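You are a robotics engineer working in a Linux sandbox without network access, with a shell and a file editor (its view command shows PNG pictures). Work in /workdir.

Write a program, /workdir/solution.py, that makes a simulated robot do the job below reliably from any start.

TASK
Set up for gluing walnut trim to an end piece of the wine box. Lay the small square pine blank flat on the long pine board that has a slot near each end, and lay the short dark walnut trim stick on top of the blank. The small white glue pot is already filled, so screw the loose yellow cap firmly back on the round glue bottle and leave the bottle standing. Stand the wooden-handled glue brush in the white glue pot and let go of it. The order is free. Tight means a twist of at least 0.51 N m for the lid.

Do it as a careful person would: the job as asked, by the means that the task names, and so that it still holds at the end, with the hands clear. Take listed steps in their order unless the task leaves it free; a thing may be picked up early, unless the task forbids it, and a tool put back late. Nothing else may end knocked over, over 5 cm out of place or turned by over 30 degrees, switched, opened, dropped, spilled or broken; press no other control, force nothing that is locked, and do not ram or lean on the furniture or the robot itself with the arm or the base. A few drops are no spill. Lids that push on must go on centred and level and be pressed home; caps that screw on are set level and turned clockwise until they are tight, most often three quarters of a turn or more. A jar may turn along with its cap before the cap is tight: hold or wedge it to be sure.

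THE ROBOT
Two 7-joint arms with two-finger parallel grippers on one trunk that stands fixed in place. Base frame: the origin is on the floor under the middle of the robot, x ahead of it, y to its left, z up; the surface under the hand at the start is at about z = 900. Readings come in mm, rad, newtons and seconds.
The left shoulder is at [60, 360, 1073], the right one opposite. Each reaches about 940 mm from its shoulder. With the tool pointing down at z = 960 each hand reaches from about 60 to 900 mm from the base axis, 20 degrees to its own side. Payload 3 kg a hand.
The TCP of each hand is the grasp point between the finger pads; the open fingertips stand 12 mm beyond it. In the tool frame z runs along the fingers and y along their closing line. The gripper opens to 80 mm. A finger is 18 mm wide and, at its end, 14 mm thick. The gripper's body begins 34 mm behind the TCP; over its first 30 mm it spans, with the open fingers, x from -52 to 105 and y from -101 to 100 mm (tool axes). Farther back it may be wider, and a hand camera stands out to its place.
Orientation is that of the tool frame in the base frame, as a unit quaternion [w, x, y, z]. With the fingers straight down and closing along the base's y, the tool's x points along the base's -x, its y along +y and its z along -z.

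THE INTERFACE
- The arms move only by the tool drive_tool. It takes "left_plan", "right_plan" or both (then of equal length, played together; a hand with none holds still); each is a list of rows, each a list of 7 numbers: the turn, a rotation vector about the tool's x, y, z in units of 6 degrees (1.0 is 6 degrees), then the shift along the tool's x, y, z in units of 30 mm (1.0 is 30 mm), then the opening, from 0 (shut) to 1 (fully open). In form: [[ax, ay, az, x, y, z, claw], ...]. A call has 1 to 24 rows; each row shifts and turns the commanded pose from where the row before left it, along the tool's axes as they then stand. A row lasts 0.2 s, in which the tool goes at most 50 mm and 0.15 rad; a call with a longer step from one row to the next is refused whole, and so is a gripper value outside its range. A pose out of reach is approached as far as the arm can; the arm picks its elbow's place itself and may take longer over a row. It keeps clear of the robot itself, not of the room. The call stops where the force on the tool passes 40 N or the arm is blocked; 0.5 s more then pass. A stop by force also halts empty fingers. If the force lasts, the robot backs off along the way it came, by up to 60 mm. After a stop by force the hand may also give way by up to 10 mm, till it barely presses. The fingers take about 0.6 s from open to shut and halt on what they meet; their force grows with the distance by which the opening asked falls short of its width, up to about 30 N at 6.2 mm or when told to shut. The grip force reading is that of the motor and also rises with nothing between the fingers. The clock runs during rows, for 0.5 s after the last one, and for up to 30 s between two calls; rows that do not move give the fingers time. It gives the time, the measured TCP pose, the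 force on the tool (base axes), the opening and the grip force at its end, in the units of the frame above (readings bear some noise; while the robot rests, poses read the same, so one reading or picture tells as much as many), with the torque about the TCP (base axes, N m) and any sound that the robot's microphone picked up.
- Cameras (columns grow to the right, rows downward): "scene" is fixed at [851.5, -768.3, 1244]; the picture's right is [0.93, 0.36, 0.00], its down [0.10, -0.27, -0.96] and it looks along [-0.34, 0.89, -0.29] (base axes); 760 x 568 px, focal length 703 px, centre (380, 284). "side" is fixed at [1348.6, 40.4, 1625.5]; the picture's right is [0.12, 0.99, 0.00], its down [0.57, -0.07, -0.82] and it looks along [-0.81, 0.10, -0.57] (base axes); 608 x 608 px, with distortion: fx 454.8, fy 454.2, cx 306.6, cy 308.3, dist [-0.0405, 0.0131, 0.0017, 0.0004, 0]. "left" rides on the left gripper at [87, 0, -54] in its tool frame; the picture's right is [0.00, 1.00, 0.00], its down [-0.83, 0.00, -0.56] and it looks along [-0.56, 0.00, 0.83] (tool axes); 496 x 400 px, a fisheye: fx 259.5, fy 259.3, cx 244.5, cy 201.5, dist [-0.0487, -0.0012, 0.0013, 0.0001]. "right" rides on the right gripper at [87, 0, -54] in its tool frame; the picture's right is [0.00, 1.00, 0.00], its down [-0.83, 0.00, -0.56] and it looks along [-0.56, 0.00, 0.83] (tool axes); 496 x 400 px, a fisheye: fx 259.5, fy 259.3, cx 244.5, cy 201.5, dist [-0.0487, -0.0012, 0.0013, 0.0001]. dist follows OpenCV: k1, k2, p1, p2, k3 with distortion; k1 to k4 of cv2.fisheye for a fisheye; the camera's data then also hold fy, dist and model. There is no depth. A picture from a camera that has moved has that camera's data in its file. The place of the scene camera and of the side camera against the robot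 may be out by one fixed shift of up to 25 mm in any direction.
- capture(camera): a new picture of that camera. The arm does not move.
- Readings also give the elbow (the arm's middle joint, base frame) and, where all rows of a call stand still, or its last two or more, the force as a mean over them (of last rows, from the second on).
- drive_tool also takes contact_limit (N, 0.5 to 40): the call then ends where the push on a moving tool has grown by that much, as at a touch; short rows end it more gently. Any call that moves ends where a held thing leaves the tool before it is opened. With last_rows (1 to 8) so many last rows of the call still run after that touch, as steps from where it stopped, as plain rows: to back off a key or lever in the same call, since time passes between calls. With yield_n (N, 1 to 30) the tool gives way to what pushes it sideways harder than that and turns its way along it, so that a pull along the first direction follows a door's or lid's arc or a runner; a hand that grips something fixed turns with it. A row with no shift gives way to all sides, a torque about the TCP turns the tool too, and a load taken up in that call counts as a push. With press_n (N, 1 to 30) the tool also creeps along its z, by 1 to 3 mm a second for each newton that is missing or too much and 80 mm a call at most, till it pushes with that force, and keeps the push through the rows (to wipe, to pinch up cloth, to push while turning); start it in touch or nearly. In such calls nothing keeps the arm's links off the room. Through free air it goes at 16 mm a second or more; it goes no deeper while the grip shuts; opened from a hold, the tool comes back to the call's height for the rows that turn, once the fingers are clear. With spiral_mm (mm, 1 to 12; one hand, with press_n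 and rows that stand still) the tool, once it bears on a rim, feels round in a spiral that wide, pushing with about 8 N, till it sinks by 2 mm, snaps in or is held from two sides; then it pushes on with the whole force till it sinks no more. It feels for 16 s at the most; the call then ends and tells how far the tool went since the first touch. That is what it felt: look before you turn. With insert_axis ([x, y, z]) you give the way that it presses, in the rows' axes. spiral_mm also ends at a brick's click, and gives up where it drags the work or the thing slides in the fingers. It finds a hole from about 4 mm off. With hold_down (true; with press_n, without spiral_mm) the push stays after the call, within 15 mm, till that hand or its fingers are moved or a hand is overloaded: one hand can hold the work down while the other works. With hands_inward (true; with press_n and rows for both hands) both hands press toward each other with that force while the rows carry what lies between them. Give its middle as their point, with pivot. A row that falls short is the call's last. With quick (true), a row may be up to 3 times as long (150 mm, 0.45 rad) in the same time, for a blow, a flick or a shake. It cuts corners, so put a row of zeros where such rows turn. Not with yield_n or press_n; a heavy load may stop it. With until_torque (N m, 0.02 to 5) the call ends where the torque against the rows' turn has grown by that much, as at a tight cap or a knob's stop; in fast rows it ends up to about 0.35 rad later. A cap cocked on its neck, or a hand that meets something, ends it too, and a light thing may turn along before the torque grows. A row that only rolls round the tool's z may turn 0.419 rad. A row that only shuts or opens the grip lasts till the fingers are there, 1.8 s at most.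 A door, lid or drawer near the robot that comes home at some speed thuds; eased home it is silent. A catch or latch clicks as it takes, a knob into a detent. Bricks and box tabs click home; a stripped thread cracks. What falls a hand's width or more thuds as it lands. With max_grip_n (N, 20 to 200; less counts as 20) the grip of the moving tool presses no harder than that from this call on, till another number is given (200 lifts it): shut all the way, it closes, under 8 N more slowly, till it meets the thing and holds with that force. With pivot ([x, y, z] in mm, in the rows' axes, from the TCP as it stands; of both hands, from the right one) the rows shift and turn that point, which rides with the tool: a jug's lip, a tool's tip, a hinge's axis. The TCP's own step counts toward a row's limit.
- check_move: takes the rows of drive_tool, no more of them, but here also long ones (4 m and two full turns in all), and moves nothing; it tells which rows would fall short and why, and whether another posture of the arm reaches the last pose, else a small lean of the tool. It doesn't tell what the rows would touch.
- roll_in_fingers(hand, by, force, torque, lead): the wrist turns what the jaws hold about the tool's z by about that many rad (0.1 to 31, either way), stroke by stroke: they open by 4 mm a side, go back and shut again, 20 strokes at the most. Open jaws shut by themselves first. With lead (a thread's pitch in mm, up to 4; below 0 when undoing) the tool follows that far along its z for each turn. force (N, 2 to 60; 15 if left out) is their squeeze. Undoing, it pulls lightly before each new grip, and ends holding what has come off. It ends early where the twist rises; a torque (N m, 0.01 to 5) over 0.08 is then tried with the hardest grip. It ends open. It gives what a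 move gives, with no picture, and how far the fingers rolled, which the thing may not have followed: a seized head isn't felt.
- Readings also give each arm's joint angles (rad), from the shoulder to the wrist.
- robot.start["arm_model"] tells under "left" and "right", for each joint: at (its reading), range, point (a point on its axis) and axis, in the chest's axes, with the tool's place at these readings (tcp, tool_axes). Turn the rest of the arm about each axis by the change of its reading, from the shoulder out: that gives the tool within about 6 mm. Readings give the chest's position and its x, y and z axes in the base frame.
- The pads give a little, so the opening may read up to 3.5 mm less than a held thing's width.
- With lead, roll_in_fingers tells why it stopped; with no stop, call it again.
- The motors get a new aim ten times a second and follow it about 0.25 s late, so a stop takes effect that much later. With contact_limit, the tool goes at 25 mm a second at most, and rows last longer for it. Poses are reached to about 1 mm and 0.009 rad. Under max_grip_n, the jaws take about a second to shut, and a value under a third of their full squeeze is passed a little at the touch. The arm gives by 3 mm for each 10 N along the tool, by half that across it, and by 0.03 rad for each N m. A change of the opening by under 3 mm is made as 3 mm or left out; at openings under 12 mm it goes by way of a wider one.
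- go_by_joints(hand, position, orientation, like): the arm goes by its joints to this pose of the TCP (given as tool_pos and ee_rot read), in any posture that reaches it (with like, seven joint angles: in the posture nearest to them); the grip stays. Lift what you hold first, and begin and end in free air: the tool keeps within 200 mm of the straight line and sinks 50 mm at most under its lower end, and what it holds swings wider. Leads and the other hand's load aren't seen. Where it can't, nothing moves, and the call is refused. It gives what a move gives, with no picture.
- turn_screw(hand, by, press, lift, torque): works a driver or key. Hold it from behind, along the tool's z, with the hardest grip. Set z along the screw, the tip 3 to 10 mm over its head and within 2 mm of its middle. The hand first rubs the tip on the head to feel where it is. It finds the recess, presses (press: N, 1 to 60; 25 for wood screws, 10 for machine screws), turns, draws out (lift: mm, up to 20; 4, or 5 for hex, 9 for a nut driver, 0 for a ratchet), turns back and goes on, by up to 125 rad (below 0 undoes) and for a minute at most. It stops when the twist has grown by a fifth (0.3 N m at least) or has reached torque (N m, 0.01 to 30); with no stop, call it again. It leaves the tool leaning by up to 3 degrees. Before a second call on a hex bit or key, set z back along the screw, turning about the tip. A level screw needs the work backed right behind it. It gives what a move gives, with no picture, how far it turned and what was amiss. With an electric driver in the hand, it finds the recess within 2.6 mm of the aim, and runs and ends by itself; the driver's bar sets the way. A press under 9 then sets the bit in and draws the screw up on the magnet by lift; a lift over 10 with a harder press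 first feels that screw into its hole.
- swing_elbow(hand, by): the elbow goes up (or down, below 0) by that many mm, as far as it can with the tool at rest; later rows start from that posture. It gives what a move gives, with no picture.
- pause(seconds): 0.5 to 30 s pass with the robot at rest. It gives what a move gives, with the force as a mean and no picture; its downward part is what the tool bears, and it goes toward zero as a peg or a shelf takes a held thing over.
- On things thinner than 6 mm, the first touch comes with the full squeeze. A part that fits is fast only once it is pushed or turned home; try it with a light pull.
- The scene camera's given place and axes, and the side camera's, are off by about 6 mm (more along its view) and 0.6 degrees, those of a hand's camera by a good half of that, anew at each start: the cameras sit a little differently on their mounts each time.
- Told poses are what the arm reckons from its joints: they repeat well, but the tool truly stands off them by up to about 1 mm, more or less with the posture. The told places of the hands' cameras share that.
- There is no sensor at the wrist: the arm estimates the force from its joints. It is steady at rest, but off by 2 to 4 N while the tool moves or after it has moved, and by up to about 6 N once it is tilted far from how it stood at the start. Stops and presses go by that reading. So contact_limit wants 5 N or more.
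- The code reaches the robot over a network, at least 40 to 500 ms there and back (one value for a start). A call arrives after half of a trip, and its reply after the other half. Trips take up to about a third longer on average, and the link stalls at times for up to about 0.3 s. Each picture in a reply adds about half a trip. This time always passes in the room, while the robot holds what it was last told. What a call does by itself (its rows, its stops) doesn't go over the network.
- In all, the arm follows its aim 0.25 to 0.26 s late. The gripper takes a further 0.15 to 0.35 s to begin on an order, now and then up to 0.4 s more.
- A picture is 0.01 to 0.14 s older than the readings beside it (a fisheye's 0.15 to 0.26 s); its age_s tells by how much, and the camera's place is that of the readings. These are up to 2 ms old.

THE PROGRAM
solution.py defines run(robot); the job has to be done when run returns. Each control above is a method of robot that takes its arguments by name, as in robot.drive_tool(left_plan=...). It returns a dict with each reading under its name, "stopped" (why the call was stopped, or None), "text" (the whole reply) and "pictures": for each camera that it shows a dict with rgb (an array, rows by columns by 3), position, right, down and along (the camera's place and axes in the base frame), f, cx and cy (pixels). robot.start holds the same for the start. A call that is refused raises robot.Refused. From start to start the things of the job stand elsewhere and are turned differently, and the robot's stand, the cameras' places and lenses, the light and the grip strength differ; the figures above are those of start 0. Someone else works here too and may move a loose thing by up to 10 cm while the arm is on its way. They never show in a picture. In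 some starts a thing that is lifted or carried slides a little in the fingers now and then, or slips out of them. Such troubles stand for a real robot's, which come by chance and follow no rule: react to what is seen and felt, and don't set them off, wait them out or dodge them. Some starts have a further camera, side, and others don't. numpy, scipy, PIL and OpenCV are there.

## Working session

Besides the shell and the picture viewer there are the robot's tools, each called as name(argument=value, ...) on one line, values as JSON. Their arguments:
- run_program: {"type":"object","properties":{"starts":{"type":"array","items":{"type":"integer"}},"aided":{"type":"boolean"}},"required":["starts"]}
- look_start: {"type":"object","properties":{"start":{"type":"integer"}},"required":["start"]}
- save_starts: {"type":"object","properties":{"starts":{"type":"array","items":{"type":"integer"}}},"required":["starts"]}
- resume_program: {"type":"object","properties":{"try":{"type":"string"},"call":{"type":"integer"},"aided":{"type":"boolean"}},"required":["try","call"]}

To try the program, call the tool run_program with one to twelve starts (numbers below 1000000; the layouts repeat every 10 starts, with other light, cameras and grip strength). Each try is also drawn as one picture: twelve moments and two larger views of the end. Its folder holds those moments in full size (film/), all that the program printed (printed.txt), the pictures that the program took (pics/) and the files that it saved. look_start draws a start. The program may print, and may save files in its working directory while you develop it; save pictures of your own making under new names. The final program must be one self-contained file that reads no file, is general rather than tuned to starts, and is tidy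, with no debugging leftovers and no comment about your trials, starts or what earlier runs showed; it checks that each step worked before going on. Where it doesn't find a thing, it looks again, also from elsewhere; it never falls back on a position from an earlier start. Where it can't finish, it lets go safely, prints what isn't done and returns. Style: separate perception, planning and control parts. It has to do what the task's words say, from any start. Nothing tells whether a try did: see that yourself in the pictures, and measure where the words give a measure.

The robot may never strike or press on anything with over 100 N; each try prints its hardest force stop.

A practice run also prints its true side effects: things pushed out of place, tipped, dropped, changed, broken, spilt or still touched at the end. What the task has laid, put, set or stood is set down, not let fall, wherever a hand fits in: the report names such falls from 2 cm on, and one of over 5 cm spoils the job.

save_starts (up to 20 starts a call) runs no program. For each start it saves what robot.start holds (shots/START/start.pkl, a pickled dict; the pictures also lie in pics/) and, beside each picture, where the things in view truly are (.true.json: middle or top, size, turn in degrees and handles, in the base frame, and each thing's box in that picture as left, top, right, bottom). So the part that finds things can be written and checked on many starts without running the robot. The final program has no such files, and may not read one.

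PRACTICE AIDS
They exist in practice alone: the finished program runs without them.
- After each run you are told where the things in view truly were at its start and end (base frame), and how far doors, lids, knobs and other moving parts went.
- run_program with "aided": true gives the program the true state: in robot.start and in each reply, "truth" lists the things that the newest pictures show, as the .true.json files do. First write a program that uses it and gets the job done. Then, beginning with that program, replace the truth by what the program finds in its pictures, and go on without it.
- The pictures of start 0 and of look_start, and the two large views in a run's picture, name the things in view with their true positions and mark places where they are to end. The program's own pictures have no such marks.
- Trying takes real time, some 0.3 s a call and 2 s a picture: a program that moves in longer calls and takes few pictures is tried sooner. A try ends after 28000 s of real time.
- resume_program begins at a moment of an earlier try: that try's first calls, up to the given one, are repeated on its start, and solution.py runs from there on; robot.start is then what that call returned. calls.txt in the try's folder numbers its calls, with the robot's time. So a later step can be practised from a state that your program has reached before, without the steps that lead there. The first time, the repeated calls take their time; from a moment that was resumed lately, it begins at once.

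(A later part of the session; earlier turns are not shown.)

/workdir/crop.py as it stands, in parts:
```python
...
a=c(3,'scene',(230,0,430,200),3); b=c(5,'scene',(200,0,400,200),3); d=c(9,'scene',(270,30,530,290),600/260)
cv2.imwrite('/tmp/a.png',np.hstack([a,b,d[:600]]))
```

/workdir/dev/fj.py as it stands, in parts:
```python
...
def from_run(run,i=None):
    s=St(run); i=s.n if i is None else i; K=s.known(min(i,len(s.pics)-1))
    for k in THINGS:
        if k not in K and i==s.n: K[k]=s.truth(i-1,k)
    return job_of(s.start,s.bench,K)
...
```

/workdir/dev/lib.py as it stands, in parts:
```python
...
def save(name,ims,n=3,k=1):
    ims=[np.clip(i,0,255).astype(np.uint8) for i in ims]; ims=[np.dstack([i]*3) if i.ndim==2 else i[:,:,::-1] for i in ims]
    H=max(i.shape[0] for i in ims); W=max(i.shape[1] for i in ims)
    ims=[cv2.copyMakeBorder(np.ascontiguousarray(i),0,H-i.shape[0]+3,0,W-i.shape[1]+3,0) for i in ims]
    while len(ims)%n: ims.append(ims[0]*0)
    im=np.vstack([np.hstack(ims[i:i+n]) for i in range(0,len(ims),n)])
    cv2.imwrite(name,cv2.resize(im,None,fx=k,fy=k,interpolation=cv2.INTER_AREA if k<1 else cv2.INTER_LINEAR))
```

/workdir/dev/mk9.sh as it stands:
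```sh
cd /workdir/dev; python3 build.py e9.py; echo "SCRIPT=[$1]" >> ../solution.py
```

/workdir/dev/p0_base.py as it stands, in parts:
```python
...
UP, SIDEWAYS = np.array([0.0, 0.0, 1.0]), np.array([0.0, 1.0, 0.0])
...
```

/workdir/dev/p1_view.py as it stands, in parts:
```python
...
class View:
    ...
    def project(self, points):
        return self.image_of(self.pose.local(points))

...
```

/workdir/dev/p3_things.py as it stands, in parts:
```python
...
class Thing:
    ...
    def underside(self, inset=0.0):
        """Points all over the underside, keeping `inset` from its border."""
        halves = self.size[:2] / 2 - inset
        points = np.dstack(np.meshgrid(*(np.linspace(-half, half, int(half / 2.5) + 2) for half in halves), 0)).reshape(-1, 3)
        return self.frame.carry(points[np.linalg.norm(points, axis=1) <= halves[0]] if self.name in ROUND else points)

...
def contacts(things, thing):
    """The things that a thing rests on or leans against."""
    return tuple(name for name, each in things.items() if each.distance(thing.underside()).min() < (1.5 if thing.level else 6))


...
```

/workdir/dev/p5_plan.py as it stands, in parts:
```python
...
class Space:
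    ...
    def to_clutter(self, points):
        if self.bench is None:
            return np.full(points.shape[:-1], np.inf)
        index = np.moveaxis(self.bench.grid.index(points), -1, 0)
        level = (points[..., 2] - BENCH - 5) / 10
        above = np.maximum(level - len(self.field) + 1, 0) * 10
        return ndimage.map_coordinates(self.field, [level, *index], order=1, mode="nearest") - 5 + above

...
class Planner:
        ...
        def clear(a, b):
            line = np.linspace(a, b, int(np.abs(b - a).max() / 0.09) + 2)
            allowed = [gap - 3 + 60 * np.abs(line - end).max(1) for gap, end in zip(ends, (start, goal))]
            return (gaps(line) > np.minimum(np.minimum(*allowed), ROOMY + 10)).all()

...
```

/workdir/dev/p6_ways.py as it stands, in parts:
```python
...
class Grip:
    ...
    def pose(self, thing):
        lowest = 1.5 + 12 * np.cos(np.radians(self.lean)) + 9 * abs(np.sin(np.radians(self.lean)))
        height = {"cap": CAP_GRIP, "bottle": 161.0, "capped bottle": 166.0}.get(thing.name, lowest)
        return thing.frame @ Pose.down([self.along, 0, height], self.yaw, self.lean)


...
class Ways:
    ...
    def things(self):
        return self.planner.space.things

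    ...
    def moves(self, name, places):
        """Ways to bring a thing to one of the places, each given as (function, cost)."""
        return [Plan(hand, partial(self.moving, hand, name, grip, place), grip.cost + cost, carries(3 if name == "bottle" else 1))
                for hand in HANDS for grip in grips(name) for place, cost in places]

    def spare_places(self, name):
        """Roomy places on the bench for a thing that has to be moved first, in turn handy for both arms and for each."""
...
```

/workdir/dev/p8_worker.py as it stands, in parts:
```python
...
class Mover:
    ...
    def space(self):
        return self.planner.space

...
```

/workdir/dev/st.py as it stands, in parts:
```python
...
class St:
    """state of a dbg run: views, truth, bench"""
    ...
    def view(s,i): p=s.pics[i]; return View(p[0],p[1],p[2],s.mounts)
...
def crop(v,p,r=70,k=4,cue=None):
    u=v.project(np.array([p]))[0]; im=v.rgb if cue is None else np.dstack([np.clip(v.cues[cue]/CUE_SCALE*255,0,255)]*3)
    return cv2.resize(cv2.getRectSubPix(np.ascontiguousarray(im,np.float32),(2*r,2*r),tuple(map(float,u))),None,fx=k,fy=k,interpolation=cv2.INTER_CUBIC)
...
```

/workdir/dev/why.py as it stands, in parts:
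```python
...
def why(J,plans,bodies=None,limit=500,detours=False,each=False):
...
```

```bash
cd /workdir/runs; for r in 023_start30 024_start42 024_start48; do echo == $r; grep -B6 -A4 -m1 "held thing left" $r/log.txt | cut -c1-150; done; cd ../dev; cat > /tmp/c.py <<'E'
import sys; sys.path.insert(0,'/workdir/dev')
from st import *
ims=[]
for r in ('81','83','86','87'):
    s=St('043_start'+r); n=0; row=[]
    for i in range(s.n,len(s.pics)):
        t=s.pics[i][3].get('cap')
        if t is None or t['centre'][2]>915: continue
        v=s.view(i); c=np.array(t['centre']); d=np.linalg.norm(v.pose.p-c); u=v.project(c[None])[0]
        if d<230 and v.clear[int(np.clip(u[1],0,399)),int(np.clip(u[0],0,495))] and len(row)<5:
            im=crop(v,c,int(260*38/d),1); im=cv2.resize(im,(260,260),interpolation=cv2.INTER_CUBIC); cv2.putText(im,f"{r}:{i} t{t['tilt']} d{d:.0f}",(3,15),0,.5,(255,0,0)); row.append(im)
    ims+=row+[np.zeros((260,260,3))]*(5-len(row)); del s
save('/tmp/a.png',ims,5)
E
OMP_NUM_THREADS=1 python3 /tmp/c.py
```

```text
== 023_start30
 956.0   at hover p=[497.3 361.6 989.1] w=79.7 F=[0.9, 0.1, -1.2]
 957.2   watch pic 81 brush [500.  425.9 900. ] 87 s0.95 err [-1.   1.9] 0
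 961.4   at above p=[497.8 370.1 943.9] w=36.4 F=[-0.1, 0.9, -1.4]
 967.0   at grip p=[497.1 376.  915.3] w=36.4 F=[0.4, 0.5, -0.4]
 968.4   grip brush 13.1 34.8
 971.8    INHAND brush moved [15.  33.2 74.9] tilt off 11.1 [544.0, 417.0, 905.0] 104.0 0
 971.8    stopped: stopped in row 5 (left hand): the held thing left the tool; the commanded pose is now the measured one
 971.8 !! TROUBLE in go the left hand was stopped: stopped in row 5 (left hand): the held thing left the tool; the commanded pose is now the measured 
 971.8 == let_go [] call 505 pic 83 real 1041
 975.9    truth brush [544.0, 417.0, 905.0] 104.0 0
 982.4 == check [] call 512 pic 83 real 1046
== 024_start42
 283.8   begin left c3.1 moving  (90, 0, 60, 0)  50 0
 287.3   at hover p=[ 126.9  629.3 1135.9] w=80.1 F=[0.3, 0.1, 0.1]
 288.6   watch pic 29 bottle [124.6 584.7 900. ] 0 s1.00 err [0.6 0.7] 0
 293.0   at above p=[ 124.2  584.9 1091.3] w=59.9 F=[0.2, 0.6, 1.5]
 298.4   at grip p=[ 124.7  585.4 1060.7] w=59.9 F=[-0.4, 0.2, 0.2]
 299.8   grip bottle 33.0 37.3
 301.1    stopped: stopped in row 3 (left hand): the held thing left the tool; the commanded pose is now the measured one
 301.1 !! TROUBLE in go the left hand was stopped: stopped in row 3 (left hand): the held thing left the tool; the commanded pose is now the measured 
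 301.1 == let_go [] call 154 pic 31 real 546
 305.9    truth bottle [124.0, 584.0, 984.0] -135.0 0
 310.4 == check [] call 161 pic 31 real 549
== 024_start48
1022.0   at front p=[356.2 -30.8 908.1] w=48.0 F=[-2.1, 0.0, 1.5]
1026.1   at grip p=[400.4 -42.4 908.4] w=48.0 F=[-3.0, 0.1, 1.3]
1028.1   grip blank 17.5 38.9
1032.1   at tipped p=[ 433.9  -52.6 1005.1] w=17.5 F=[-0.9, 0.1, -1.2]
1034.6    INHAND blank moved [-13.5  -2.6  74.2] tilt off -131.8 [624.0, -208.0, 921.0] 76.0 177
1034.6    truth trim [610.0, -287.0, 905.0] 115.0 0
1034.6    stopped: stopped in row 10 (right hand): the held thing left the tool; the commanded pose is now the measured one
1034.6 !! TROUBLE in go the right hand was stopped: stopped in row 10 (right hand): the held thing left the tool; the commanded pose is now the measur
1034.6 == let_go [] call 540 pic 74 real 1029
1036.2    INHAND blank moved [0.6 3.2 5. ] tilt off -127.8 [625.0, -209.0, 915.0] 75.0 173
1040.4    truth blank [625.0, -209.0, 915.0] 75.0 173
```

View /tmp/a.png

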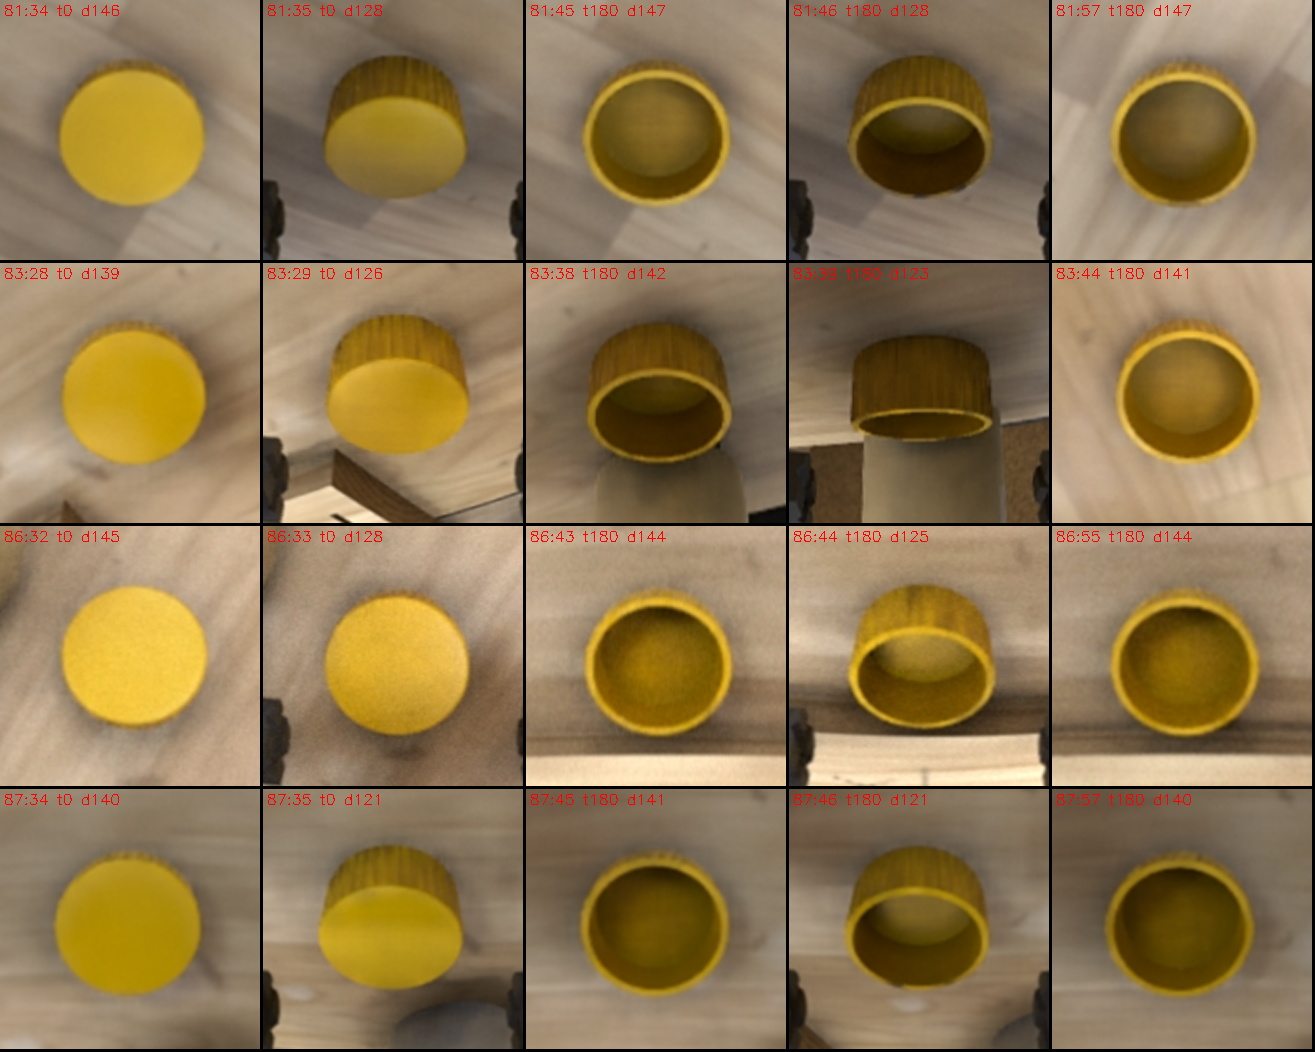

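```bash
cd /workdir/dev; cat > /tmp/h.py <<'E'
import sys; sys.path.insert(0,'/workdir/dev')
from why import *
for run,i in (('043_start84',115),('043_start89',105),('041_start69',-1),('041_start63',-1),('041_start61',-1)):
    s=St(run); i=i%len(s.pics); J=from_run(run,i); b=J.things['brush']; print(run,b.foot,b.yaw,b.tilt,s.pics[i][3]['brush'],'pot',J.things['pot'].foot,contacts(J.things,b))
    P=J.planner; print('  clutter gap of brush',P.space.to_clutter(b.underside()+UP*5).min())
    pl=list(itertools.islice(J.ways.spare_places('brush'),3))
    for p in pl[:2]:
        print('  place',p.foot); why(J,J.ways.moves('brush',[(partial(replace,p),0)]),detours=True,limit=300)
E
OMP_NUM_THREADS=1 python3 /tmp/h.py
```

```text
043_start84 [763.9 273.4 927.1] 258.49565243048517 (0.0, -20.0) {'name': 'glue brush', 'centre': [764.0, 278.0, 933.0], 'size': [160.0, 19.0, 11.0], 'yaw': -101.0, 'tilt': 20, 'foot_top_z': [900.0, 967.0]} pot [753.  208.4 900. ] ('pot', 'brush')
  clutter gap of brush 9.112123489379883
  place [ 505. -240.  900.]
    {'r far entry': 148, 'l hover hits clutter': 46, 'l far over': 29, 'l far via': 26, 'r far hover': 12, 'l OK': 10, 'l over IK q7': 6, 'l via hits bottle': 5, 'l grip arm clutter': 4, 'l hover arm clutter': 4, 'l above hits clutter': 3, 'l grip hits clutter': 2, 'l far away': 2, 'l over IK reach': 2} OK 10 0
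  place [585. 540. 900.]
    {'r far entry': 148, 'l hover hits clutter': 48, 'l via hits bottle': 31, 'l via hits Lbottle': 17, 'l via hits clutter': 14, 'r far hover': 12, 'l far via': 8, 'l OK': 8, 'l above hits clutter': 5, 'l grip hits clutter': 4, 'l hover arm clutter': 2, 'l set hits bench': 2, 'l grip arm clutter': 1} OK 8 0
043_start89 [ 850.9 -107.1  931.4] 98.8905566081983 (0.0, -23.0) {'name': 'glue brush', 'centre': [850.0, -110.0, 934.0], 'size': [160.0, 19.0, 11.0], 'yaw': 99.0, 'tilt': 21, 'foot_top_z': [900.0, 967.0]} pot [841.7 -45.2 900. ] ('pot', 'brush')
  clutter gap of brush 66.62820434570312
  place [585. 275. 900.]
    {'r far hover': 160, 'l far entry': 132, 'l far hover': 8} OK 0 0
  place [605. 395. 900.]
    {'r far hover': 160, 'l far entry': 132, 'l far hover': 8} OK 0 0Traceback (most recent call last):
  File "/tmp/h.py", line 4, in <module>
    s=St(run); i=i%len(s.pics); J=from_run(run,i); b=J.things['brush']; print(run,b.foot,b.yaw,b.tilt,s.pics[i][3]['brush'],'pot',J.things['pot'].foot,contacts(J.things,b))
  File "/workdir/dev/st.py", line 6, in __init__
    S=s.S=pickle.load(open(f'/workdir/runs/{run}/state.pkl','rb'))
                      ~~~~^^^^^^^^^^^^^^^^^^^^^^^^^^^^^^^^^^^^^^^
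FileNotFoundError: [Errno 2] No such file or directory: '/workdir/runs/041_start69/state.pkl'
```

```bash
cd /workdir/dev; cat e10.py | cut -c1-220; ls ../runs/041_start6*/ | head -30; grep -h "eased\|  ease\|  touch\|righted" ../runs/043_start8[58]/log.txt | cut -c1-200
```

```text
import time as _tm
class Again(Exception): pass
def run(robot):
    job=Job(robot); rig=job.rig; job.survey(); t0=_tm.time()
    rng=np.random.default_rng(int(abs(robot.start['left_tool_pos'][0])*10)); S={}
    out=open('samples.txt','w')
    def B(): return next((x for x in rig.readings.get('truth') or [] if x['name']=='glue brush'),{})
    ways=job.ways.brush_standings
    job.ways.brush_standings=lambda:[replace(p,cost=p.cost+S['jit'][(p.draft.args[1].lean,p.draft.args[1].along,p.draft.args[1].yaw)]+rng.uniform(0,1)) for p in ways()]
    take=job.take
    def taken(name,plans):
        p=take(name,plans); S['plan']=p; S['src']=B().get('tilt'); return p
    job.take=taken
    td=rig.touch_down
    def touch(h,pose,*fl):
        P=pose.raised(60); a=unit(at_height(P.R[:,2],0)); b=np.cross(UP,a); rows=[];rhs=[]
        for ang in (-2.5,2.5):
            rig.move(h,P.swung(a,ang),SLOW,0.6); rig.call('pause',seconds=.5)
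            w=Rotation.from_matrix(rig.pose(h).R@pose.R.T).as_rotvec(); d=np.degrees(np.cross(w,UP))
            n=heading(B()['yaw']+90); rows.append([n@a,n@b]); rhs.append(-n@d)
        u,s=np.linalg.lstsq(np.array(rows),np.array(rhs),rcond=None)[0]
        S.update(u=u,s=s,want=rng.uniform(-1.5,1.5),gap=rng.choice([0.4,1.2]),a=a,b=b)
        Q=pose.swung(b,S['want']-u); rig.move(h,Q.raised(55),SLOW,1)
        f=td(h,Q,*fl); S.update(Q=Q,f=f,pose=pose); return f
    rig.touch_down=touch
    mv=rig.move
    def move(h,goal,*a,**k):
        if S.get('f') is not None and S['f']<=9:
            goal=S['Q'].raised(S.pop('f')+S['gap'])
            S['z']=goal.p[2]-S['gap']
        return mv(h,goal,*a,**k)
    rig.move=move
    eo=rig.ease_open
    def ease(h):
        P=rig.pose(h); w=Rotation.from_matrix(P.R@S['pose'].R.T).as_rotvec(); d=np.degrees(np.cross(w,UP)); loc=P.local(np.array(B()['centre'],float)); w0=rig.width(h)
        eo(h); rig.call('pause',seconds=1); g=S['plan'].draft.args[1]; t=B()['tilt']
        res='ok' if abs(t-90)<2 else ('away' if (np.array(B()['centre'])-P.p)@S['a']>P.R@loc@S['a'] else 'palm')
        print(h[0],g.yaw,g.lean,g.along,S['src'],'nat %.2f %.2f'%(S['u'],S['s']),'rel %.2f %.2f gap %.1f'%(S['u']+d@S['a'],S['s']+d@S['b'],P.p[2]-S['z']),'loc %.0f %.0f %.0f'%tuple(loc),'w',w0,res,'r %.0f'%np.linalg.norm
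        if res=='ok': rig.jaws(h,0); raise Again()
    rig.ease_open=ease
    for n in range(14):
        if _tm.time()-t0>1900: break
        S['jit']={(g.lean,g.along,g.yaw):rng.uniform(0,1.2) for g in BRUSH_GRIPS}
        try:
            if job.things['brush'].name!='brush' or 'brush' in job.missing: print('lost',job.things['brush'].name,B()); break
            job.stand_brush()
        except Again: job.clear_up()
        except Trouble as e:
            print(n,e,B().get('tilt')); S.pop('f',None); job.clear_up()
            try: job.check(('pot','brush'))
            except Trouble as e: print(e)
../runs/041_start60/:
calls.txt
film
film.png
pics
printed.txt
samples.txt
solution.py

../runs/041_start61/:
calls.txt
film
film.png
pics
printed.txt
samples.txt
solution.py

../runs/041_start63/:
calls.txt
film
film.png
pics
printed.txt
samples.txt
solution.py

../runs/041_start64/:
calls.txt
film
1433.3   righted pic 131 4.9
1471.3   touch 1.3 gap [1.42, 0.12]
1474.8   ease p=[ 758.4  173.1 1036.5] w=13.2 F=[3.1, 4.5, -1.0] {'name': 'glue brush', 'centre': [759.0, 165.0, 985.0], 'size': [160.0, 19.0, 11.0], 'yaw': 140.0, 'tilt': 90, 'foot_top_z': [905.0, 10
1479.8   eased {'name': 'glue brush', 'centre': [759.0, 165.0, 984.0], 'size': [160.0, 19.0, 11.0], 'yaw': 175.0, 'tilt': 90, 'foot_top_z': [904.0, 1064.0]}
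1231.4   righted pic 90 0.0
1276.5   touch 1.4 gap [1.42, 0.22]
1280.7   ease p=[ 574.1  245.2 1035.7] w=13.0 F=[1.6, -3.7, 1.1] {'name': 'glue brush', 'centre': [570.0, 238.0, 984.0], 'size': [160.0, 19.0, 11.0], 'yaw': -180.0, 'tilt': 90, 'foot_top_z': [904.0, 1
1286.2   eased {'name': 'glue brush', 'centre': [569.0, 237.0, 985.0], 'size': [160.0, 19.0, 11.0], 'yaw': 166.0, 'tilt': 90, 'foot_top_z': [904.0, 1065.0]}
```

```bash
cd /workdir/runs; ls -d 0[3-4]* | tr '\n' ' '; for f in 041_start*/printed.txt; do echo "== $f"; grep -v "^While\|^Not" $f | cut -c1-170 | head -14; done | head -150
```

```text
030_start203 031_start203 032_start203 033_start203 034_start203 035_start203 036_start203 037_start203 038_start203 039_start203 040_start203 041_start60 041_start61 041_start63 041_start64 041_start65 041_start66 041_start67 041_start68 041_start69 041_start72 042_start61 042_start63 042_start65 042_start66 042_start67 042_start70 042_start72 042_start74 043_start80 043_start81 043_start82 043_start83 043_start84 043_start85 043_start86 043_start87 043_start88 043_start89 == 041_start60/printed.txt
== 041_start61/printed.txt
0 the brush is not where it was 0
2 the left hand was stopped: stopped in row 5 (left hand): the held thing left the tool; the commanded pose is now the measured one 0
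4 there is no room to work 180
5 there is no room to work 180
6 there is no room to work 180
7 there is no room to work 180
8 there is no room to work 180
9 there is no room to work 180
10 there is no room to work 180
== 041_start63/printed.txt
3 the left hand was stopped: stopped in row 3 (left hand): the held thing left the tool; the commanded pose is now the measured one 0
lost brush {'name': 'glue brush', 'centre': [791.0, 297.0, 941.0], 'size': [160.0, 19.0, 11.0], 'yaw': 44.0, 'tilt': 167, 'foot_top_z': [918.0, 964.0]}
== 041_start64/printed.txt
6 the brush is not where it was 90
== 041_start65/printed.txt
1 the left hand was stopped: stopped in row 7 (left hand): the held thing left the tool; the commanded pose is now the measured one 178
5 the left hand was stopped: stopped in row 5 (left hand): the held thing left the tool; the commanded pose is now the measured one 172
lost upright brush {'name': 'glue brush', 'centre': [756.0, 165.0, 985.0], 'size': [160.0, 19.0, 11.0], 'yaw': 110.0, 'tilt': 92, 'foot_top_z': [904.0, 1065.0]}
== 041_start66/printed.txt
0 the brush is not where it was 0
1 the left hand was stopped: stopped in row 3 (left hand): the held thing left the tool; the commanded pose is now the measured one 0
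3 the way on is blocked 0
5 the left hand was stopped: stopped in row 4 (left hand): the held thing left the tool; the commanded pose is now the measured one 0
lost upright brush {'name': 'glue brush', 'centre': [767.0, 362.0, 985.0], 'size': [160.0, 19.0, 11.0], 'yaw': -88.0, 'tilt': 92, 'foot_top_z': [904.0, 1065.0]}
== 041_start67/printed.txt
3 the brush does not come down on the pot's floor 90
9 the brush is not where it was 151
11 the brush does not come down on the pot's floor 90
13 the brush is not where it was 180
== 041_start68/printed.txt
10 the brush is not where it was 27
== 041_start69/printed.txt
3 the brush is not where it was 0
lost brush {'name': 'glue brush', 'centre': [887.0, 10.0, 933.0], 'size': [160.0, 19.0, 11.0], 'yaw': -128.0, 'tilt': 160, 'foot_top_z': [900.0, 966.0]}
== 041_start72/printed.txt
1 the left hand was stopped: stopped in row 9 (left hand): the held thing left the tool; the commanded pose is now the measured one 0
3 the left hand was stopped: stopped in row 3 (left hand): the held thing left the tool; the commanded pose is now the measured one 0
4 the left hand was stopped: stopped in row 3 (left hand): the held thing left the tool; the commanded pose is now the measured one 0
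8 the brush is not where it was 90
```

```bash
cd /workdir/runs; cat 041_start*/samples.txt | awk '{print}' | sort -k12,12n -k10,10n | cut -c1-140; cat ../dev/e6.py | head -60
```

```text
l 0 0 -25 0 nat 0.54 0.12 rel -1.25 -0.35 gap 1.0 loc -25 0 8 w 13.2 ok r 671 rad -33
l 0 -10 -50 90 nat 1.86 0.09 rel -1.24 -0.14 gap 0.8 loc -54 1 14 w 10.1 ok r 609 rad 60
l 0 -20 -50 180 nat 0.60 -0.12 rel -1.21 -0.13 gap 0.2 loc -46 2 25 w 13.0 away r 872 rad 48
r 0 -10 -66 90 nat 1.64 0.22 rel -1.14 0.36 gap 0.2 loc -65 -1 17 w 10.1 ok r 890 rad -20
l 0 -10 -50 180 nat 0.66 -0.08 rel -1.13 0.15 gap 1.8 loc -49 1 18 w 12.9 ok r 697 rad 28
r 0 -10 -50 90 nat 1.80 0.12 rel -1.13 0.24 gap 0.0 loc -47 -2 14 w 10.1 ok r 890 rad -20
l 0 0 -50 0 nat 0.56 -0.22 rel -1.10 -0.44 gap 1.4 loc -52 1 8 w 12.9 palm r 701 rad -53
l 0 -20 -50 180 nat 0.58 -0.08 rel -1.09 0.16 gap 1.0 loc -46 2 26 w 13.0 ok r 872 rad 48
l 0 0 -50 0 nat -4.20 -0.05 rel -1.08 -0.10 gap 0.0 loc -53 -0 11 w 13.0 ok r 695 rad -41
l 0 0 -50 0 nat -2.11 0.06 rel -1.06 0.15 gap 0.0 loc -50 0 10 w 13.2 ok r 771 rad -58
l 0 0 -50 180 nat -2.72 -0.03 rel -0.97 -0.01 gap 1.8 loc -52 0 12 w 13.2 ok r 680 rad -73
l 0 0 -50 180 nat 0.48 -0.39 rel -0.97 -0.25 gap 0.1 loc -53 -0 9 w 13.0 ok r 720 rad -65
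l 0 -10 -50 180 nat 0.67 -0.14 rel -0.96 -0.33 gap 0.6 loc -49 1 18 w 12.9 ok r 697 rad 28
l 0 -10 -50 90 nat -2.12 0.05 rel -0.84 -0.20 gap 2.1 loc -46 1 18 w 10.1 ok r 609 rad 60
r 0 -20 -50 90 nat 1.78 0.06 rel -0.84 0.28 gap -0.3 loc -43 -1 23 w 10.1 ok r 888 rad -20
l 0 0 -50 0 nat 0.38 0.09 rel -0.80 -0.02 gap 0.1 loc -53 0 8 w 13.0 palm r 719 rad -45
l 0 -10 -50 90 nat 0.11 -1.28 rel -0.77 -1.38 gap 0.0 loc -54 0 18 w 10.1 ok r 609 rad 60
l 0 0 -25 180 nat 0.36 -0.23 rel -0.77 -0.45 gap 0.7 loc -27 1 8 w 13.0 ok r 717 rad -45
l 0 0 -50 180 nat -6.63 -0.03 rel -0.75 0.03 gap 1.9 loc -51 0 15 w 13.2 ok r 682 rad -73
l 0 0 -50 0 nat 0.49 -0.22 rel -0.72 -0.17 gap 0.1 loc -50 0 7 w 13.1 ok r 524 rad -87
r 0 -10 -66 90 nat 1.72 -0.07 rel -0.71 -0.00 gap 0.3 loc -66 -1 18 w 10.1 ok r 889 rad -20
l 0 -20 -50 0 nat -3.02 0.02 rel -0.61 0.11 gap 0.1 loc -44 0 32 w 12.9 palm r 790 rad 66
l 0 -10 -50 0 nat 0.42 0.56 rel -0.60 0.53 gap 0.0 loc -52 0 19 w 13.0 ok r 610 rad 60
l 0 0 -50 0 nat 0.25 -0.42 rel -0.59 -0.48 gap 0.0 loc -49 0 9 w 13.3 ok r 872 rad -53
l 0 -10 -66 0 nat 0.47 0.05 rel -0.58 -0.13 gap 0.9 loc -65 -0 21 w 13.1 ok r 523 rad 75
l 0 -10 -50 180 nat 0.43 0.09 rel -0.54 0.07 gap 0.9 loc -49 1 17 w 12.9 ok r 697 rad 28
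l 0 0 -25 0 nat 0.15 -0.29 rel -0.53 -0.31 gap 1.0 loc -25 -0 8 w 13.3 ok r 873 rad -53
l 0 -10 -25 0 nat 0.52 0.02 rel -0.51 0.17 gap 0.4 loc -23 0 13 w 13.2 ok r 675 rad -73
l 0 -20 -50 0 nat -4.16 -0.12 rel -0.49 -0.33 gap 0.1 loc -43 0 32 w 13.2 palm r 769 rad 43
l 0 -20 -66 0 nat 0.56 0.07 rel -0.48 0.15 gap 2.3 loc -62 0 32 w 12.9 ok r 708 rad 93
l 0 -10 -50 180 nat 0.62 -0.51 rel -0.44 -0.36 gap 0.9 loc -49 1 18 w 13.3 ok r 874 rad -53
l 0 0 -50 180 nat 0.60 -0.34 rel -0.37 -0.38 gap 1.1 loc -51 0 7 w 13.1 ok r 522 rad 74
l 0 0 -50 0 nat -5.58 0.02 rel -0.36 0.12 gap 1.7 loc -50 0 13 w 13.2 ok r 770 rad -38
l 0 0 -66 90 nat 1.79 0.01 rel -0.36 -0.10 gap -0.1 loc -68 0 4 w 10.1 ok r 610 rad 60
l 0 0 -66 180 nat 0.43 0.01 rel -0.35 -0.05 gap 0.3 loc -67 -1 8 w 13.1 palm r 523 rad 74
l 0 0 -66 180 nat 0.54 -0.10 rel -0.25 -0.27 gap 0.7 loc -67 0 8 w 13.1 ok r 522 rad 74
l 0 -10 -50 0 nat 0.51 0.13 rel -0.19 -0.02 gap 0.1 loc -50 -0 18 w 13.1 palm r 528 rad -108
l 0 0 -66 0 nat 0.58 -0.04 rel -0.14 -0.06 gap 1.3 loc -67 -0 8 w 13.1 ok r 524 rad -87
l 0 -10 -50 180 nat 0.46 0.03 rel -0.11 0.14 gap 0.0 loc -49 0 17 w 12.9 ok r 697 rad 28
l 0 0 -25 0 nat -14.78 -0.03 rel -0.10 0.03 gap 0.0 loc -24 0 21 w 12.7 ok r 677 rad -53
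l 0 -20 -66 180 nat 0.54 -0.66 rel -0.06 -0.81 gap 0.9 loc -61 2 32 w 13.0 ok r 872 rad 48
l 0 0 -50 0 nat 0.43 -0.18 rel -0.05 -0.34 gap 0.1 loc -50 -1 8 w 13.1 ok r 521 rad -67
l 0 0 -50 0 nat 0.47 -0.19 rel -0.05 -0.19 gap 0.0 loc -51 0 7 w 13.2 ok r 769 rad -38
l 0 0 -25 180 nat 0.52 -0.09 rel -0.04 0.13 gap 0.1 loc -25 0 9 w 13.1 ok r 522 rad 74
l 0 0 -25 180 nat 0.46 0.25 rel 0.01 0.07 gap 1.0 loc -25 0 7 w 13.1 ok r 520 rad 54
l 0 0 -50 0 nat 0.49 -0.01 rel 0.03 -0.01 gap 0.2 loc -51 -0 9 w 13.3 ok r 872 rad -53
l 0 -20 -66 0 nat 0.59 0.33 rel 0.04 0.63 gap 0.8 loc -62 -0 33 w 12.9 ok r 709 rad 93
l 0 -10 -50 90 nat -3.88 -0.01 rel 0.10 -0.08 gap 0.0 loc -49 1 20 w 10.1 ok r 610 rad 60
l 0 -10 -66 90 nat -1.51 0.02 rel 0.14 -0.18 gap 0.2 loc -66 0 22 w 10.1 ok r 613 rad 80
r 0 -10 -66 90 nat 1.92 0.11 rel 0.22 0.28 gap 1.1 loc -64 -2 16 w 10.1 ok r 890 rad -20
l 0 -20 -50 180 nat 0.52 -0.24 rel 0.23 -0.08 gap 1.1 loc -46 2 26 w 13.0 ok r 873 rad 48
l 0 0 -50 0 nat 0.54 -0.14 rel 0.30 0.07 gap 0.9 loc -51 -0 8 w 13.1 ok r 523 rad 74
r 0 -10 -50 0 nat 0.45 -0.16 rel 0.37 -0.35 gap -0.2 loc -47 -1 17 w 12.9 away r 889 rad 21
l 0 0 -25 0 nat 0.49 0.01 rel 0.39 -0.00 gap 0.1 loc -25 -1 8 w 13.2 palm r 675 rad -33
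l 0 -10 -66 0 nat 0.43 -0.06 rel 0.42 -0.19 gap 0.8 loc -65 -0 21 w 13.1 ok r 523 rad 74
l 0 -10 -50 180 nat 0.50 -0.23 rel 0.47 0.04 gap 0.2 loc -50 1 17 w 12.9 ok r 698 rad 28
l 0 0 -50 0 nat 0.57 0.12 rel 0.53 -0.13 gap 1.8 loc -50 0 8 w 13.2 ok r 772 rad -58
l 0 0 -25 0 nat 0.49 0.01 rel 0.55 -0.13 gap 1.4 loc -24 -0 8 w 13.2 ok r 675 rad -33
l 0 0 -50 180 nat -1.20 0.10 rel 0.74 0.04 gap 0.1 loc -53 -0 10 w 13.0 ok r 720 rad -65
l 0 0 -66 0 nat 0.44 -0.18 rel 0.74 -0.33 gap 1.2 loc -69 1 9 w 13.0 ok r 610 rad 60
r 0 -10 -50 0 nat 0.53 0.20 rel 0.76 0.18 gap 1.1 loc -48 -1 17 w 12.9 away r 889 rad -20
l 0 -10 -25 0 nat -1.76 0.03 rel 0.86 0.05 gap 0.1 loc -23 0 16 w 13.2 ok r 672 rad -53
l 0 -20 -50 180 nat 0.59 0.29 rel 0.86 0.54 gap 1.5 loc -44 0 27 w 12.9 ok r 698 rad 48
l 0 0 -50 0 nat 0.47 -0.34 rel 0.86 -0.48 gap 1.1 loc -52 0 8 w 13.0 ok r 695 rad -41
l 0 -10 -25 0 nat -3.66 0.03 rel 0.91 -0.04 gap 0.0 loc -23 0 16 w 13.2 ok r 676 rad -53
l 0 -10 -50 0 nat -1.83 0.09 rel 1.04 0.03 gap 1.2 loc -54 -0 22 w 13.0 palm r 608 rad 40
l 0 -10 -66 0 nat 0.60 0.02 rel 1.06 0.00 gap 1.0 loc -67 0 20 w 12.9 ok r 697 rad -33
l 0 0 -66 180 nat 0.61 -0.17 rel 1.07 -0.16 gap -0.1 loc -67 -1 8 w 12.9 palm r 700 rad 48
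l 0 -10 -66 90 nat 1.68 0.14 rel 1.10 0.23 gap 2.2 loc -65 0 18 w 10.1 ok r 616 rad 100
l 0 -10 -66 0 nat 0.54 -0.17 rel 1.12 0.06 gap 1.3 loc -67 1 22 w 12.9 ok r 702 rad -73
l 0 -20 -66 0 nat 0.66 -0.34 rel 1.12 -0.07 gap 1.3 loc -61 -0 33 w 12.9 ok r 709 rad 93
l 0 0 -25 0 nat -1.90 -0.07 rel 1.13 -0.03 gap 0.0 loc -26 -0 10 w 13.0 palm r 695 rad -41
l 0 0 -25 0 nat 0.54 0.31 rel 1.13 0.13 gap 0.8 loc -25 0 8 w 13.2 ok r 676 rad -33
l 180 20 -66 0 nat 0.60 0.06 rel 1.19 0.24 gap 1.4 loc 60 0 32 w 12.9 ok r 791 rad 66
l 0 -10 -50 0 nat 0.56 -0.38 rel 1.22 -0.53 gap 1.7 loc -51 -0 18 w 12.9 ok r 697 rad -33
l 0 -10 -50 180 nat 0.69 -0.07 rel 1.22 -0.13 gap 0.3 loc -49 -1 17 w 12.9 ok r 699 rad 48
r 0 -10 -50 90 nat 1.86 0.07 rel 1.22 -0.04 gap 0.1 loc -49 -1 15 w 10.1 ok r 890 rad -20
r 0 -20 -50 90 nat 1.81 -0.01 rel 1.25 0.01 gap 0.1 loc -45 -1 23 w 10.1 ok r 889 rad -20
l 0 0 -50 180 nat 0.42 0.21 rel 1.30 0.41 gap 0.0 loc -51 -0 8 w 13.1 ok r 523 rad 74
r 0 -10 -50 90 nat 1.79 0.22 rel 1.34 0.36 gap 0.2 loc -47 -1 14 w 10.1 ok r 889 rad -20
l 0 0 -50 0 nat 0.46 -0.35 rel 1.39 -0.26 gap 1.0 loc -52 1 8 w 12.9 ok r 700 rad -53
l 0 0 -50 0 nat 0.39 -0.70 rel 1.44 -0.99 gap 1.3 loc -50 0 9 w 13.3 palm r 874 rad -53
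l 0 0 -50 180 nat 0.35 -0.15 rel 1.45 0.05 gap 1.5 loc -50 -0 8 w 13.0 palm r 721 rad -65
l 0 0 -66 180 nat -7.07 -0.01 rel 1.51 0.11 gap 1.2 loc -71 0 18 w 13.0 palm r 705 rad 80
l 0 0 -50 180 nat 0.60 -0.21 rel 1.64 -0.21 gap 1.5 loc -50 1 7 w 12.9 ok r 699 rad 28
def run(robot):
    np.set_printoptions(precision=1,suppress=True,linewidth=170)
    rig=Rig(robot); h='left'; T={}
    oc=rig.call
    def call(c,**a):
        r=oc(c,**a)
        for x in r.get('truth') or []:
            if 'centre' in x: T[x['name']]=x
        return r
    rig.call=call
    rig.claws[h]=0
    rig.drive(h,[rig.pose(h)]); rig.look(h)
    pot=at_height(T['glue pot']['centre'],904)
    pose=rig.pose(h); y=pose.R[:,1]; facing=bearing(np.cross(y,UP))
    if heading(facing)@pose.R[:,2]>0: facing+=180
    def tip():
        b=T['glue brush']; c=np.array(b['centre']); tilt=b['tilt']
        F=pitched(c,facing,tilt if abs(wrap(b['yaw']-facing))<90 or tilt==90 else tilt)
        return F@Pose(np.array([80.,0,0]),np.eye(3))
    in_tip=tip().inverse()@pose
    for side,r,lean,gap in VARIANTS:
        goal=pitched(pot+heading(facing)*side*r,facing,90+side*lean)@in_tip
        mid=pitched(pot+UP*8,facing,90)@in_tip
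        rig.move(h,mid,8,1); rig.move(h,goal.raised(6),3,0.7); rig.move(h,goal.raised(gap),2,0.6)
        b=T['glue brush']; s=f"side {side} r {r} lean {lean} gap {gap}: held {np.array(b['centre'])-pot} {b['tilt']} F {rig.borne(h):.1f}"
        w=rig.width(h); s+=f" w {w} {rig.jaws(h,w+1.6,12)} {rig.readings[h+'_grasp_force']} {T['glue brush']['tilt']} {rig.jaws(h,w+4.8,6)}"; s+=f" open {T['glue brush']['tilt']}"; rig.jaws(h,40); rig.call('pause',seconds=3); rig.drive(h,[rig.pose(h)])
        b=T['glue brush']; print(s,'-> free',np.array(b['centre'])-pot,b['tilt'],b['yaw'],'pot',T['glue pot']['centre'])
        if abs(b['tilt']-90)>11: break
        rig.move(h,tip()@in_tip,3,0.7); rig.jaws(h,0); in_tip=tip().inverse()@rig.pose(h)
```

```bash
cd /workdir/runs; for t in blank trim cap bottle brush; do echo "== $t grips: $(cat 02[3-7]*/log.txt 043*/log.txt | grep -c "grip $t")"; grep "INHAND $t" 02[3-7]*/log.txt 043*/log.txt | grep -v "tilt off -1[0-9][0-9]" | sed 's/\/log.txt//; s/INHAND//; s/  */ /g' | cut -c1-110 | head -28; done
```

```text
== blank grips: 42
023_start30:1478.1 blank moved [-0.5 -1.8 1.2] tilt off 3.1 [784.0, -37.0, 953.0] -33.0 39
023_start33: 605.5 blank moved [-0.1 -1.6 0.7] tilt off 1.9 [791.0, 80.0, 954.0] -85.0 40
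023_start35: 717.5 blank moved [ 0.5 -2.1 0.6] tilt off 2.3 [743.0, -133.0, 953.0] -160.0 39
023_start36: 910.5 blank moved [-0.4 1.8 -0.4] tilt off 1.6 [743.0, 35.0, 957.0] 90.0 40
023_start38: 586.9 blank moved [ 0.9 -1.3 -2. ] tilt off -0.8 [760.0, -162.0, 1149.0] 11.0 46
023_start38: 594.8 blank moved [ 1. -0.6 -0.4] tilt off 2.0 [760.0, -160.0, 957.0] 11.0 40
023_start39:1228.3 blank moved [-0.1 -2. 1.5] tilt off 1.6 [734.0, -170.0, 957.0] -90.0 40
024_start40: 631.9 blank moved [1. 1.7 0.4] tilt off 1.8 [783.0, -36.0, 954.0] -34.0 40
024_start43: 604.0 blank moved [-1.6 0.4 1.9] tilt off 0.9 [791.0, 78.0, 1146.0] -85.0 44
024_start43: 613.1 blank moved [ 0.3 -2.4 0.3] tilt off 2.7 [790.0, 81.0, 953.0] -85.0 39
024_start44: 930.8 blank moved [ 0.1 0.7 -0. ] tilt off 1.8 [659.0, -40.0, 957.0] -88.0 40
024_start46: 629.6 blank moved [0.4 1.1 0.5] tilt off 1.5 [745.0, 34.0, 957.0] 90.0 40
024_start47: 697.9 blank moved [-0.5 1.6 0.8] tilt off 1.6 [784.0, -7.0, 954.0] 22.0 40
024_start48: 888.3 blank moved [-0.9 0.3 7. ] tilt off 0.2 [579.0, -226.0, 969.0] 87.0 45
027_start50: 838.2 blank moved [ 0.7 2.1 -0.1] tilt off 2.3 [784.0, -35.0, 954.0] -33.0 40
027_start51: 694.2 blank moved [-0.4 2. 0.8] tilt off 2.9 [483.0, -313.0, 953.0] 0.0 39
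027_start53: 597.2 blank moved [-0.5 -1.3 1. ] tilt off 1.6 [791.0, 81.0, 954.0] -85.0 40
027_start54: 703.8 blank moved [-0.3 -2.6 1. ] tilt off 1.9 [659.0, -41.0, 957.0] -88.0 40
027_start55: 680.6 blank moved [-0.1 -1.3 -0.1] tilt off 2.3 [742.0, -134.0, 954.0] -160.0 40
027_start56: 636.6 blank moved [ 0.6 1.1 -0.9] tilt off 3.2 [744.0, 34.0, 957.0] 90.0 39
027_start57: 687.9 blank moved [-1. 1.3 1.1] tilt off 2.7 [784.0, -7.0, 953.0] 22.0 39
027_start58: 574.0 blank moved [0.8 0.1 4.1] tilt off -0.1 [558.0, -189.0, 969.0] 94.0 45
027_start58: 582.4 blank moved [-0.1 1.4 0.3] tilt off 1.4 [767.0, -156.0, 957.0] 100.0 40
027_start59: 603.7 blank moved [1.5 0.2 1. ] tilt off 2.0 [736.0, -170.0, 957.0] -91.0 40
027_start62: 488.7 blank moved [-0. -1. 0.5] tilt off 2.3 [499.0, 626.0, 954.0] 155.0 40
043_start80:1384.5 blank moved [-5.1 96.5 23.9] tilt off 30.9 [697.0, -16.0, 920.0] -30.0 14
043_start81:1520.3 blank moved [ -0.3 -14.9 -0.5] tilt off 6.3 [239.0, -188.0, 913.0] -15.0 5
043_start81:1521.8 blank moved [ 0. 14.9 1.3] tilt off -0.6 [243.0, -189.0, 927.0] -15.0 12
== trim grips: 41
024_start46: 730.3 trim moved [-0.1 -0.4 2.3] tilt off 0.4 [739.0, -67.0, 952.0] 0.0 0
024_start46: 733.8 trim moved [ 0.2 -0.5 17. ] tilt off 0.3 [740.0, -66.0, 923.0] 0.0 0
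043_start82: 312.6 trim moved [-0.3 0.2 13.8] tilt off 0.0 [462.0, 321.0, 905.0] -60.0 0
043_start83:1660.0 trim moved [ 1.2 -0.6 50.1] tilt off 0.2 [771.0, 47.0, 941.0] 12.0 0
043_start84:1070.1 trim moved [-0.3 -0. 85.3] tilt off 0.2 [534.0, -177.0, 905.0] -157.0 0
043_start85:1095.4 trim moved [ 0.5 0.7 86.8] tilt off 0.4 [677.0, -188.0, 905.0] -70.0 0
043_start86:1893.9 trim moved [ 0.3 0.6 86. ] tilt off 0.5 [574.0, -67.0, 905.0] -64.0 0
043_start87:1765.5 trim moved [-30.6 -0.7 60.5] tilt off -19.9 [695.0, -44.0, 923.0] -161.0 20
043_start87:1864.2 trim moved [ 0.5 -0.2 0.5] tilt off 19.2 [740.0, -27.0, 957.0] -159.0 1
043_start88:1093.3 trim moved [-0.5 -4.8 50.4] tilt off 0.3 [741.0, -181.0, 941.0] 37.0 0
043_start89:1084.4 trim moved [ 0.1 1.1 50.6] tilt off 0.1 [626.0, -298.0, 905.0] -31.0 0
== cap grips: 118
027_start56: 342.0 cap moved [-0.3 -0.5 -1.1] tilt off -1.9 [599.0, 124.0, 962.0] -77.0 2
027_start56: 350.3 cap moved [ 0.8 -0.1 0.4] tilt off 0.1 [547.0, -54.0, 910.0] -77.0 0
043_start84: 351.0 cap moved [ -0.4 -0.1 188.7] tilt off 0.3 [595.0, 256.0, 910.0] -86.0 0
043_start85: 385.1 cap moved [ 0.5 -0.2 206.5] tilt off 0.2 [643.0, 116.0, 910.0] -91.0 0
043_start88: 432.6 cap moved [ 2.5 0.4 87.5] tilt off 0.2 [634.0, 107.0, 910.0] -90.0 0
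043_start89: 405.8 cap moved [ -5.5 -5.2 205.9] tilt off 0.0 [656.0, 120.0, 910.0] -90.0 0
== bottle grips: 121
023_start32: 354.4 bottle moved [-1.9 -1.8 4.8] tilt off -0.5 [586.0, 235.0, 1026.0] -135.0 1
023_start32: 373.3 bottle moved [-0.3 0.4 5.5] tilt off 0.2 [123.0, 583.0, 1021.0] -135.0 0
024_start42: 381.7 bottle moved [-0.7 0.3 6.4] tilt off 0.3 [339.0, 402.0, 1026.0] -135.0 0
024_start42: 393.9 bottle moved [-0.4 0.7 -3.5] tilt off 0.4 [555.0, 220.0, 984.0] -135.0 0
024_start42: 408.4 bottle moved [ 1.7 -1.5 -0.6] tilt off 0.3 [126.0, 583.0, 984.0] -135.0 0
024_start42: 498.4 bottle moved [-2.5 0.1 -1.5] tilt off 0.5 [555.0, 221.0, 984.0] -135.0 0
024_start42: 838.0 bottle moved [1.9 1.9 0.4] tilt off 0.2 [123.0, 582.0, 984.0] -133.0 0
== brush grips: 52
023_start30: 882.5 brush moved [-1.8 -1.1 1.7] tilt off 0.1 [651.0, 523.0, 1042.0] 160.0 80
023_start30: 896.0 brush moved [ 1.5 1.3 -1.7] tilt off 0.1 [499.0, 424.0, 967.0] 88.0 0
023_start30: 971.8 brush moved [15. 33.2 74.9] tilt off 11.1 [544.0, 417.0, 905.0] 104.0 0
023_start38: 733.7 brush moved [ 2. -0. 1.3] tilt off -0.1 [534.0, 178.0, 1040.0] 61.0 90
024_start40: 778.5 brush moved [ 1.6 1.5 -0.3] tilt off 0.2 [748.0, 517.0, 986.0] -68.0 90
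024_start40: 793.7 brush moved [ 1.4 -1. -4.2] tilt off -2.9 [744.0, 520.0, 984.0] -41.0 93
024_start40: 795.5 brush moved [ 3.2 -0.3 -12.4] tilt off -12.9 [734.0, 528.0, 983.0] -40.0 103
024_start43: 748.9 brush moved [-1.5 1.6 1.3] tilt off -0.2 [835.0, 333.0, 1040.0] 71.0 90
024_start44:1147.4 brush moved [-3. 0.6 2.3] tilt off -0.6 [741.0, 142.0, 1038.0] 76.0 91
024_start44:1156.9 brush moved [ 1.6 -0.4 2.3] tilt off -3.6 [492.0, 331.0, 1021.0] -107.0 4
024_start44:1159.6 brush moved [-2.2 -0.3 -3.5] tilt off 0.4 [492.0, 329.0, 906.0] -107.0 0
024_start48:1076.9 brush moved [-0.6 -0.3 2.2] tilt off -1.8 [517.0, 207.0, 955.0] -54.0 17
024_start49: 603.9 brush moved [1. 2. 0.2] tilt off 0.2 [827.0, 26.0, 1041.0] -36.0 90
027_start51: 946.6 brush moved [ 9.7 -0.8 -11.7] tilt off -10.1 [763.0, 15.0, 984.0] 20.0 101
027_start54: 836.8 brush moved [0.2 0.4 2.4] tilt off -1.5 [614.0, 256.0, 1079.0] -100.0 47
027_start54: 844.5 brush moved [ 1.8 -0.4 1.3] tilt off -2.4 [753.0, 214.0, 1020.0] 77.0 93
027_start56: 793.8 brush moved [-5. -0.5 1.2] tilt off -0.2 [761.0, 368.0, 1032.0] -45.0 90
027_start57: 956.3 brush moved [-2.1 0.5 1.8] tilt off -0.1 [734.0, 270.0, 984.0] -64.0 91
027_start58: 698.6 brush moved [0. 1. 4.4] tilt off -3.9 [581.0, 203.0, 995.0] -120.0 49
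027_start58: 735.3 brush moved [ -3.1 0.1 -18.7] tilt off -17.5 [562.0, 225.0, 982.0] 60.0 108
027_start59: 770.2 brush moved [-2.4 0.4 1.4] tilt off 0.2 [841.0, -44.0, 984.0] -103.0 90
043_start81:1905.8 brush moved [-2.1 1.2 1. ] tilt off -0.0 [776.0, 21.0, 984.0] 129.0 90
043_start83:1797.0 brush moved [ 3.9 -0.7 61.6] tilt off 0.4 [703.0, 436.0, 905.0] -11.0 0
043_start83:1874.1 brush moved [10.1 0.9 59.8] tilt off 0.7 [693.0, 439.0, 905.0] -11.0 0
043_start83:1955.2 brush moved [-7.6 3.3 39.3] tilt off -24.9 [823.0, 340.0, 988.0] 123.0 70
043_start83:2012.9 brush moved [ 2.5 -0.5 -1.6] tilt off -24.6 [824.0, 341.0, 991.0] 120.0 69
043_start83:2015.8 brush moved [-1.7 -1.1 -3.3] tilt off -21.9 [732.0, 353.0, 952.0] 54.0 37
043_start83:2020.2 brush moved [ -6.2 -1.5 -22.1] tilt off -2.7 [706.0, 437.0, 908.0] -12.0 3
```

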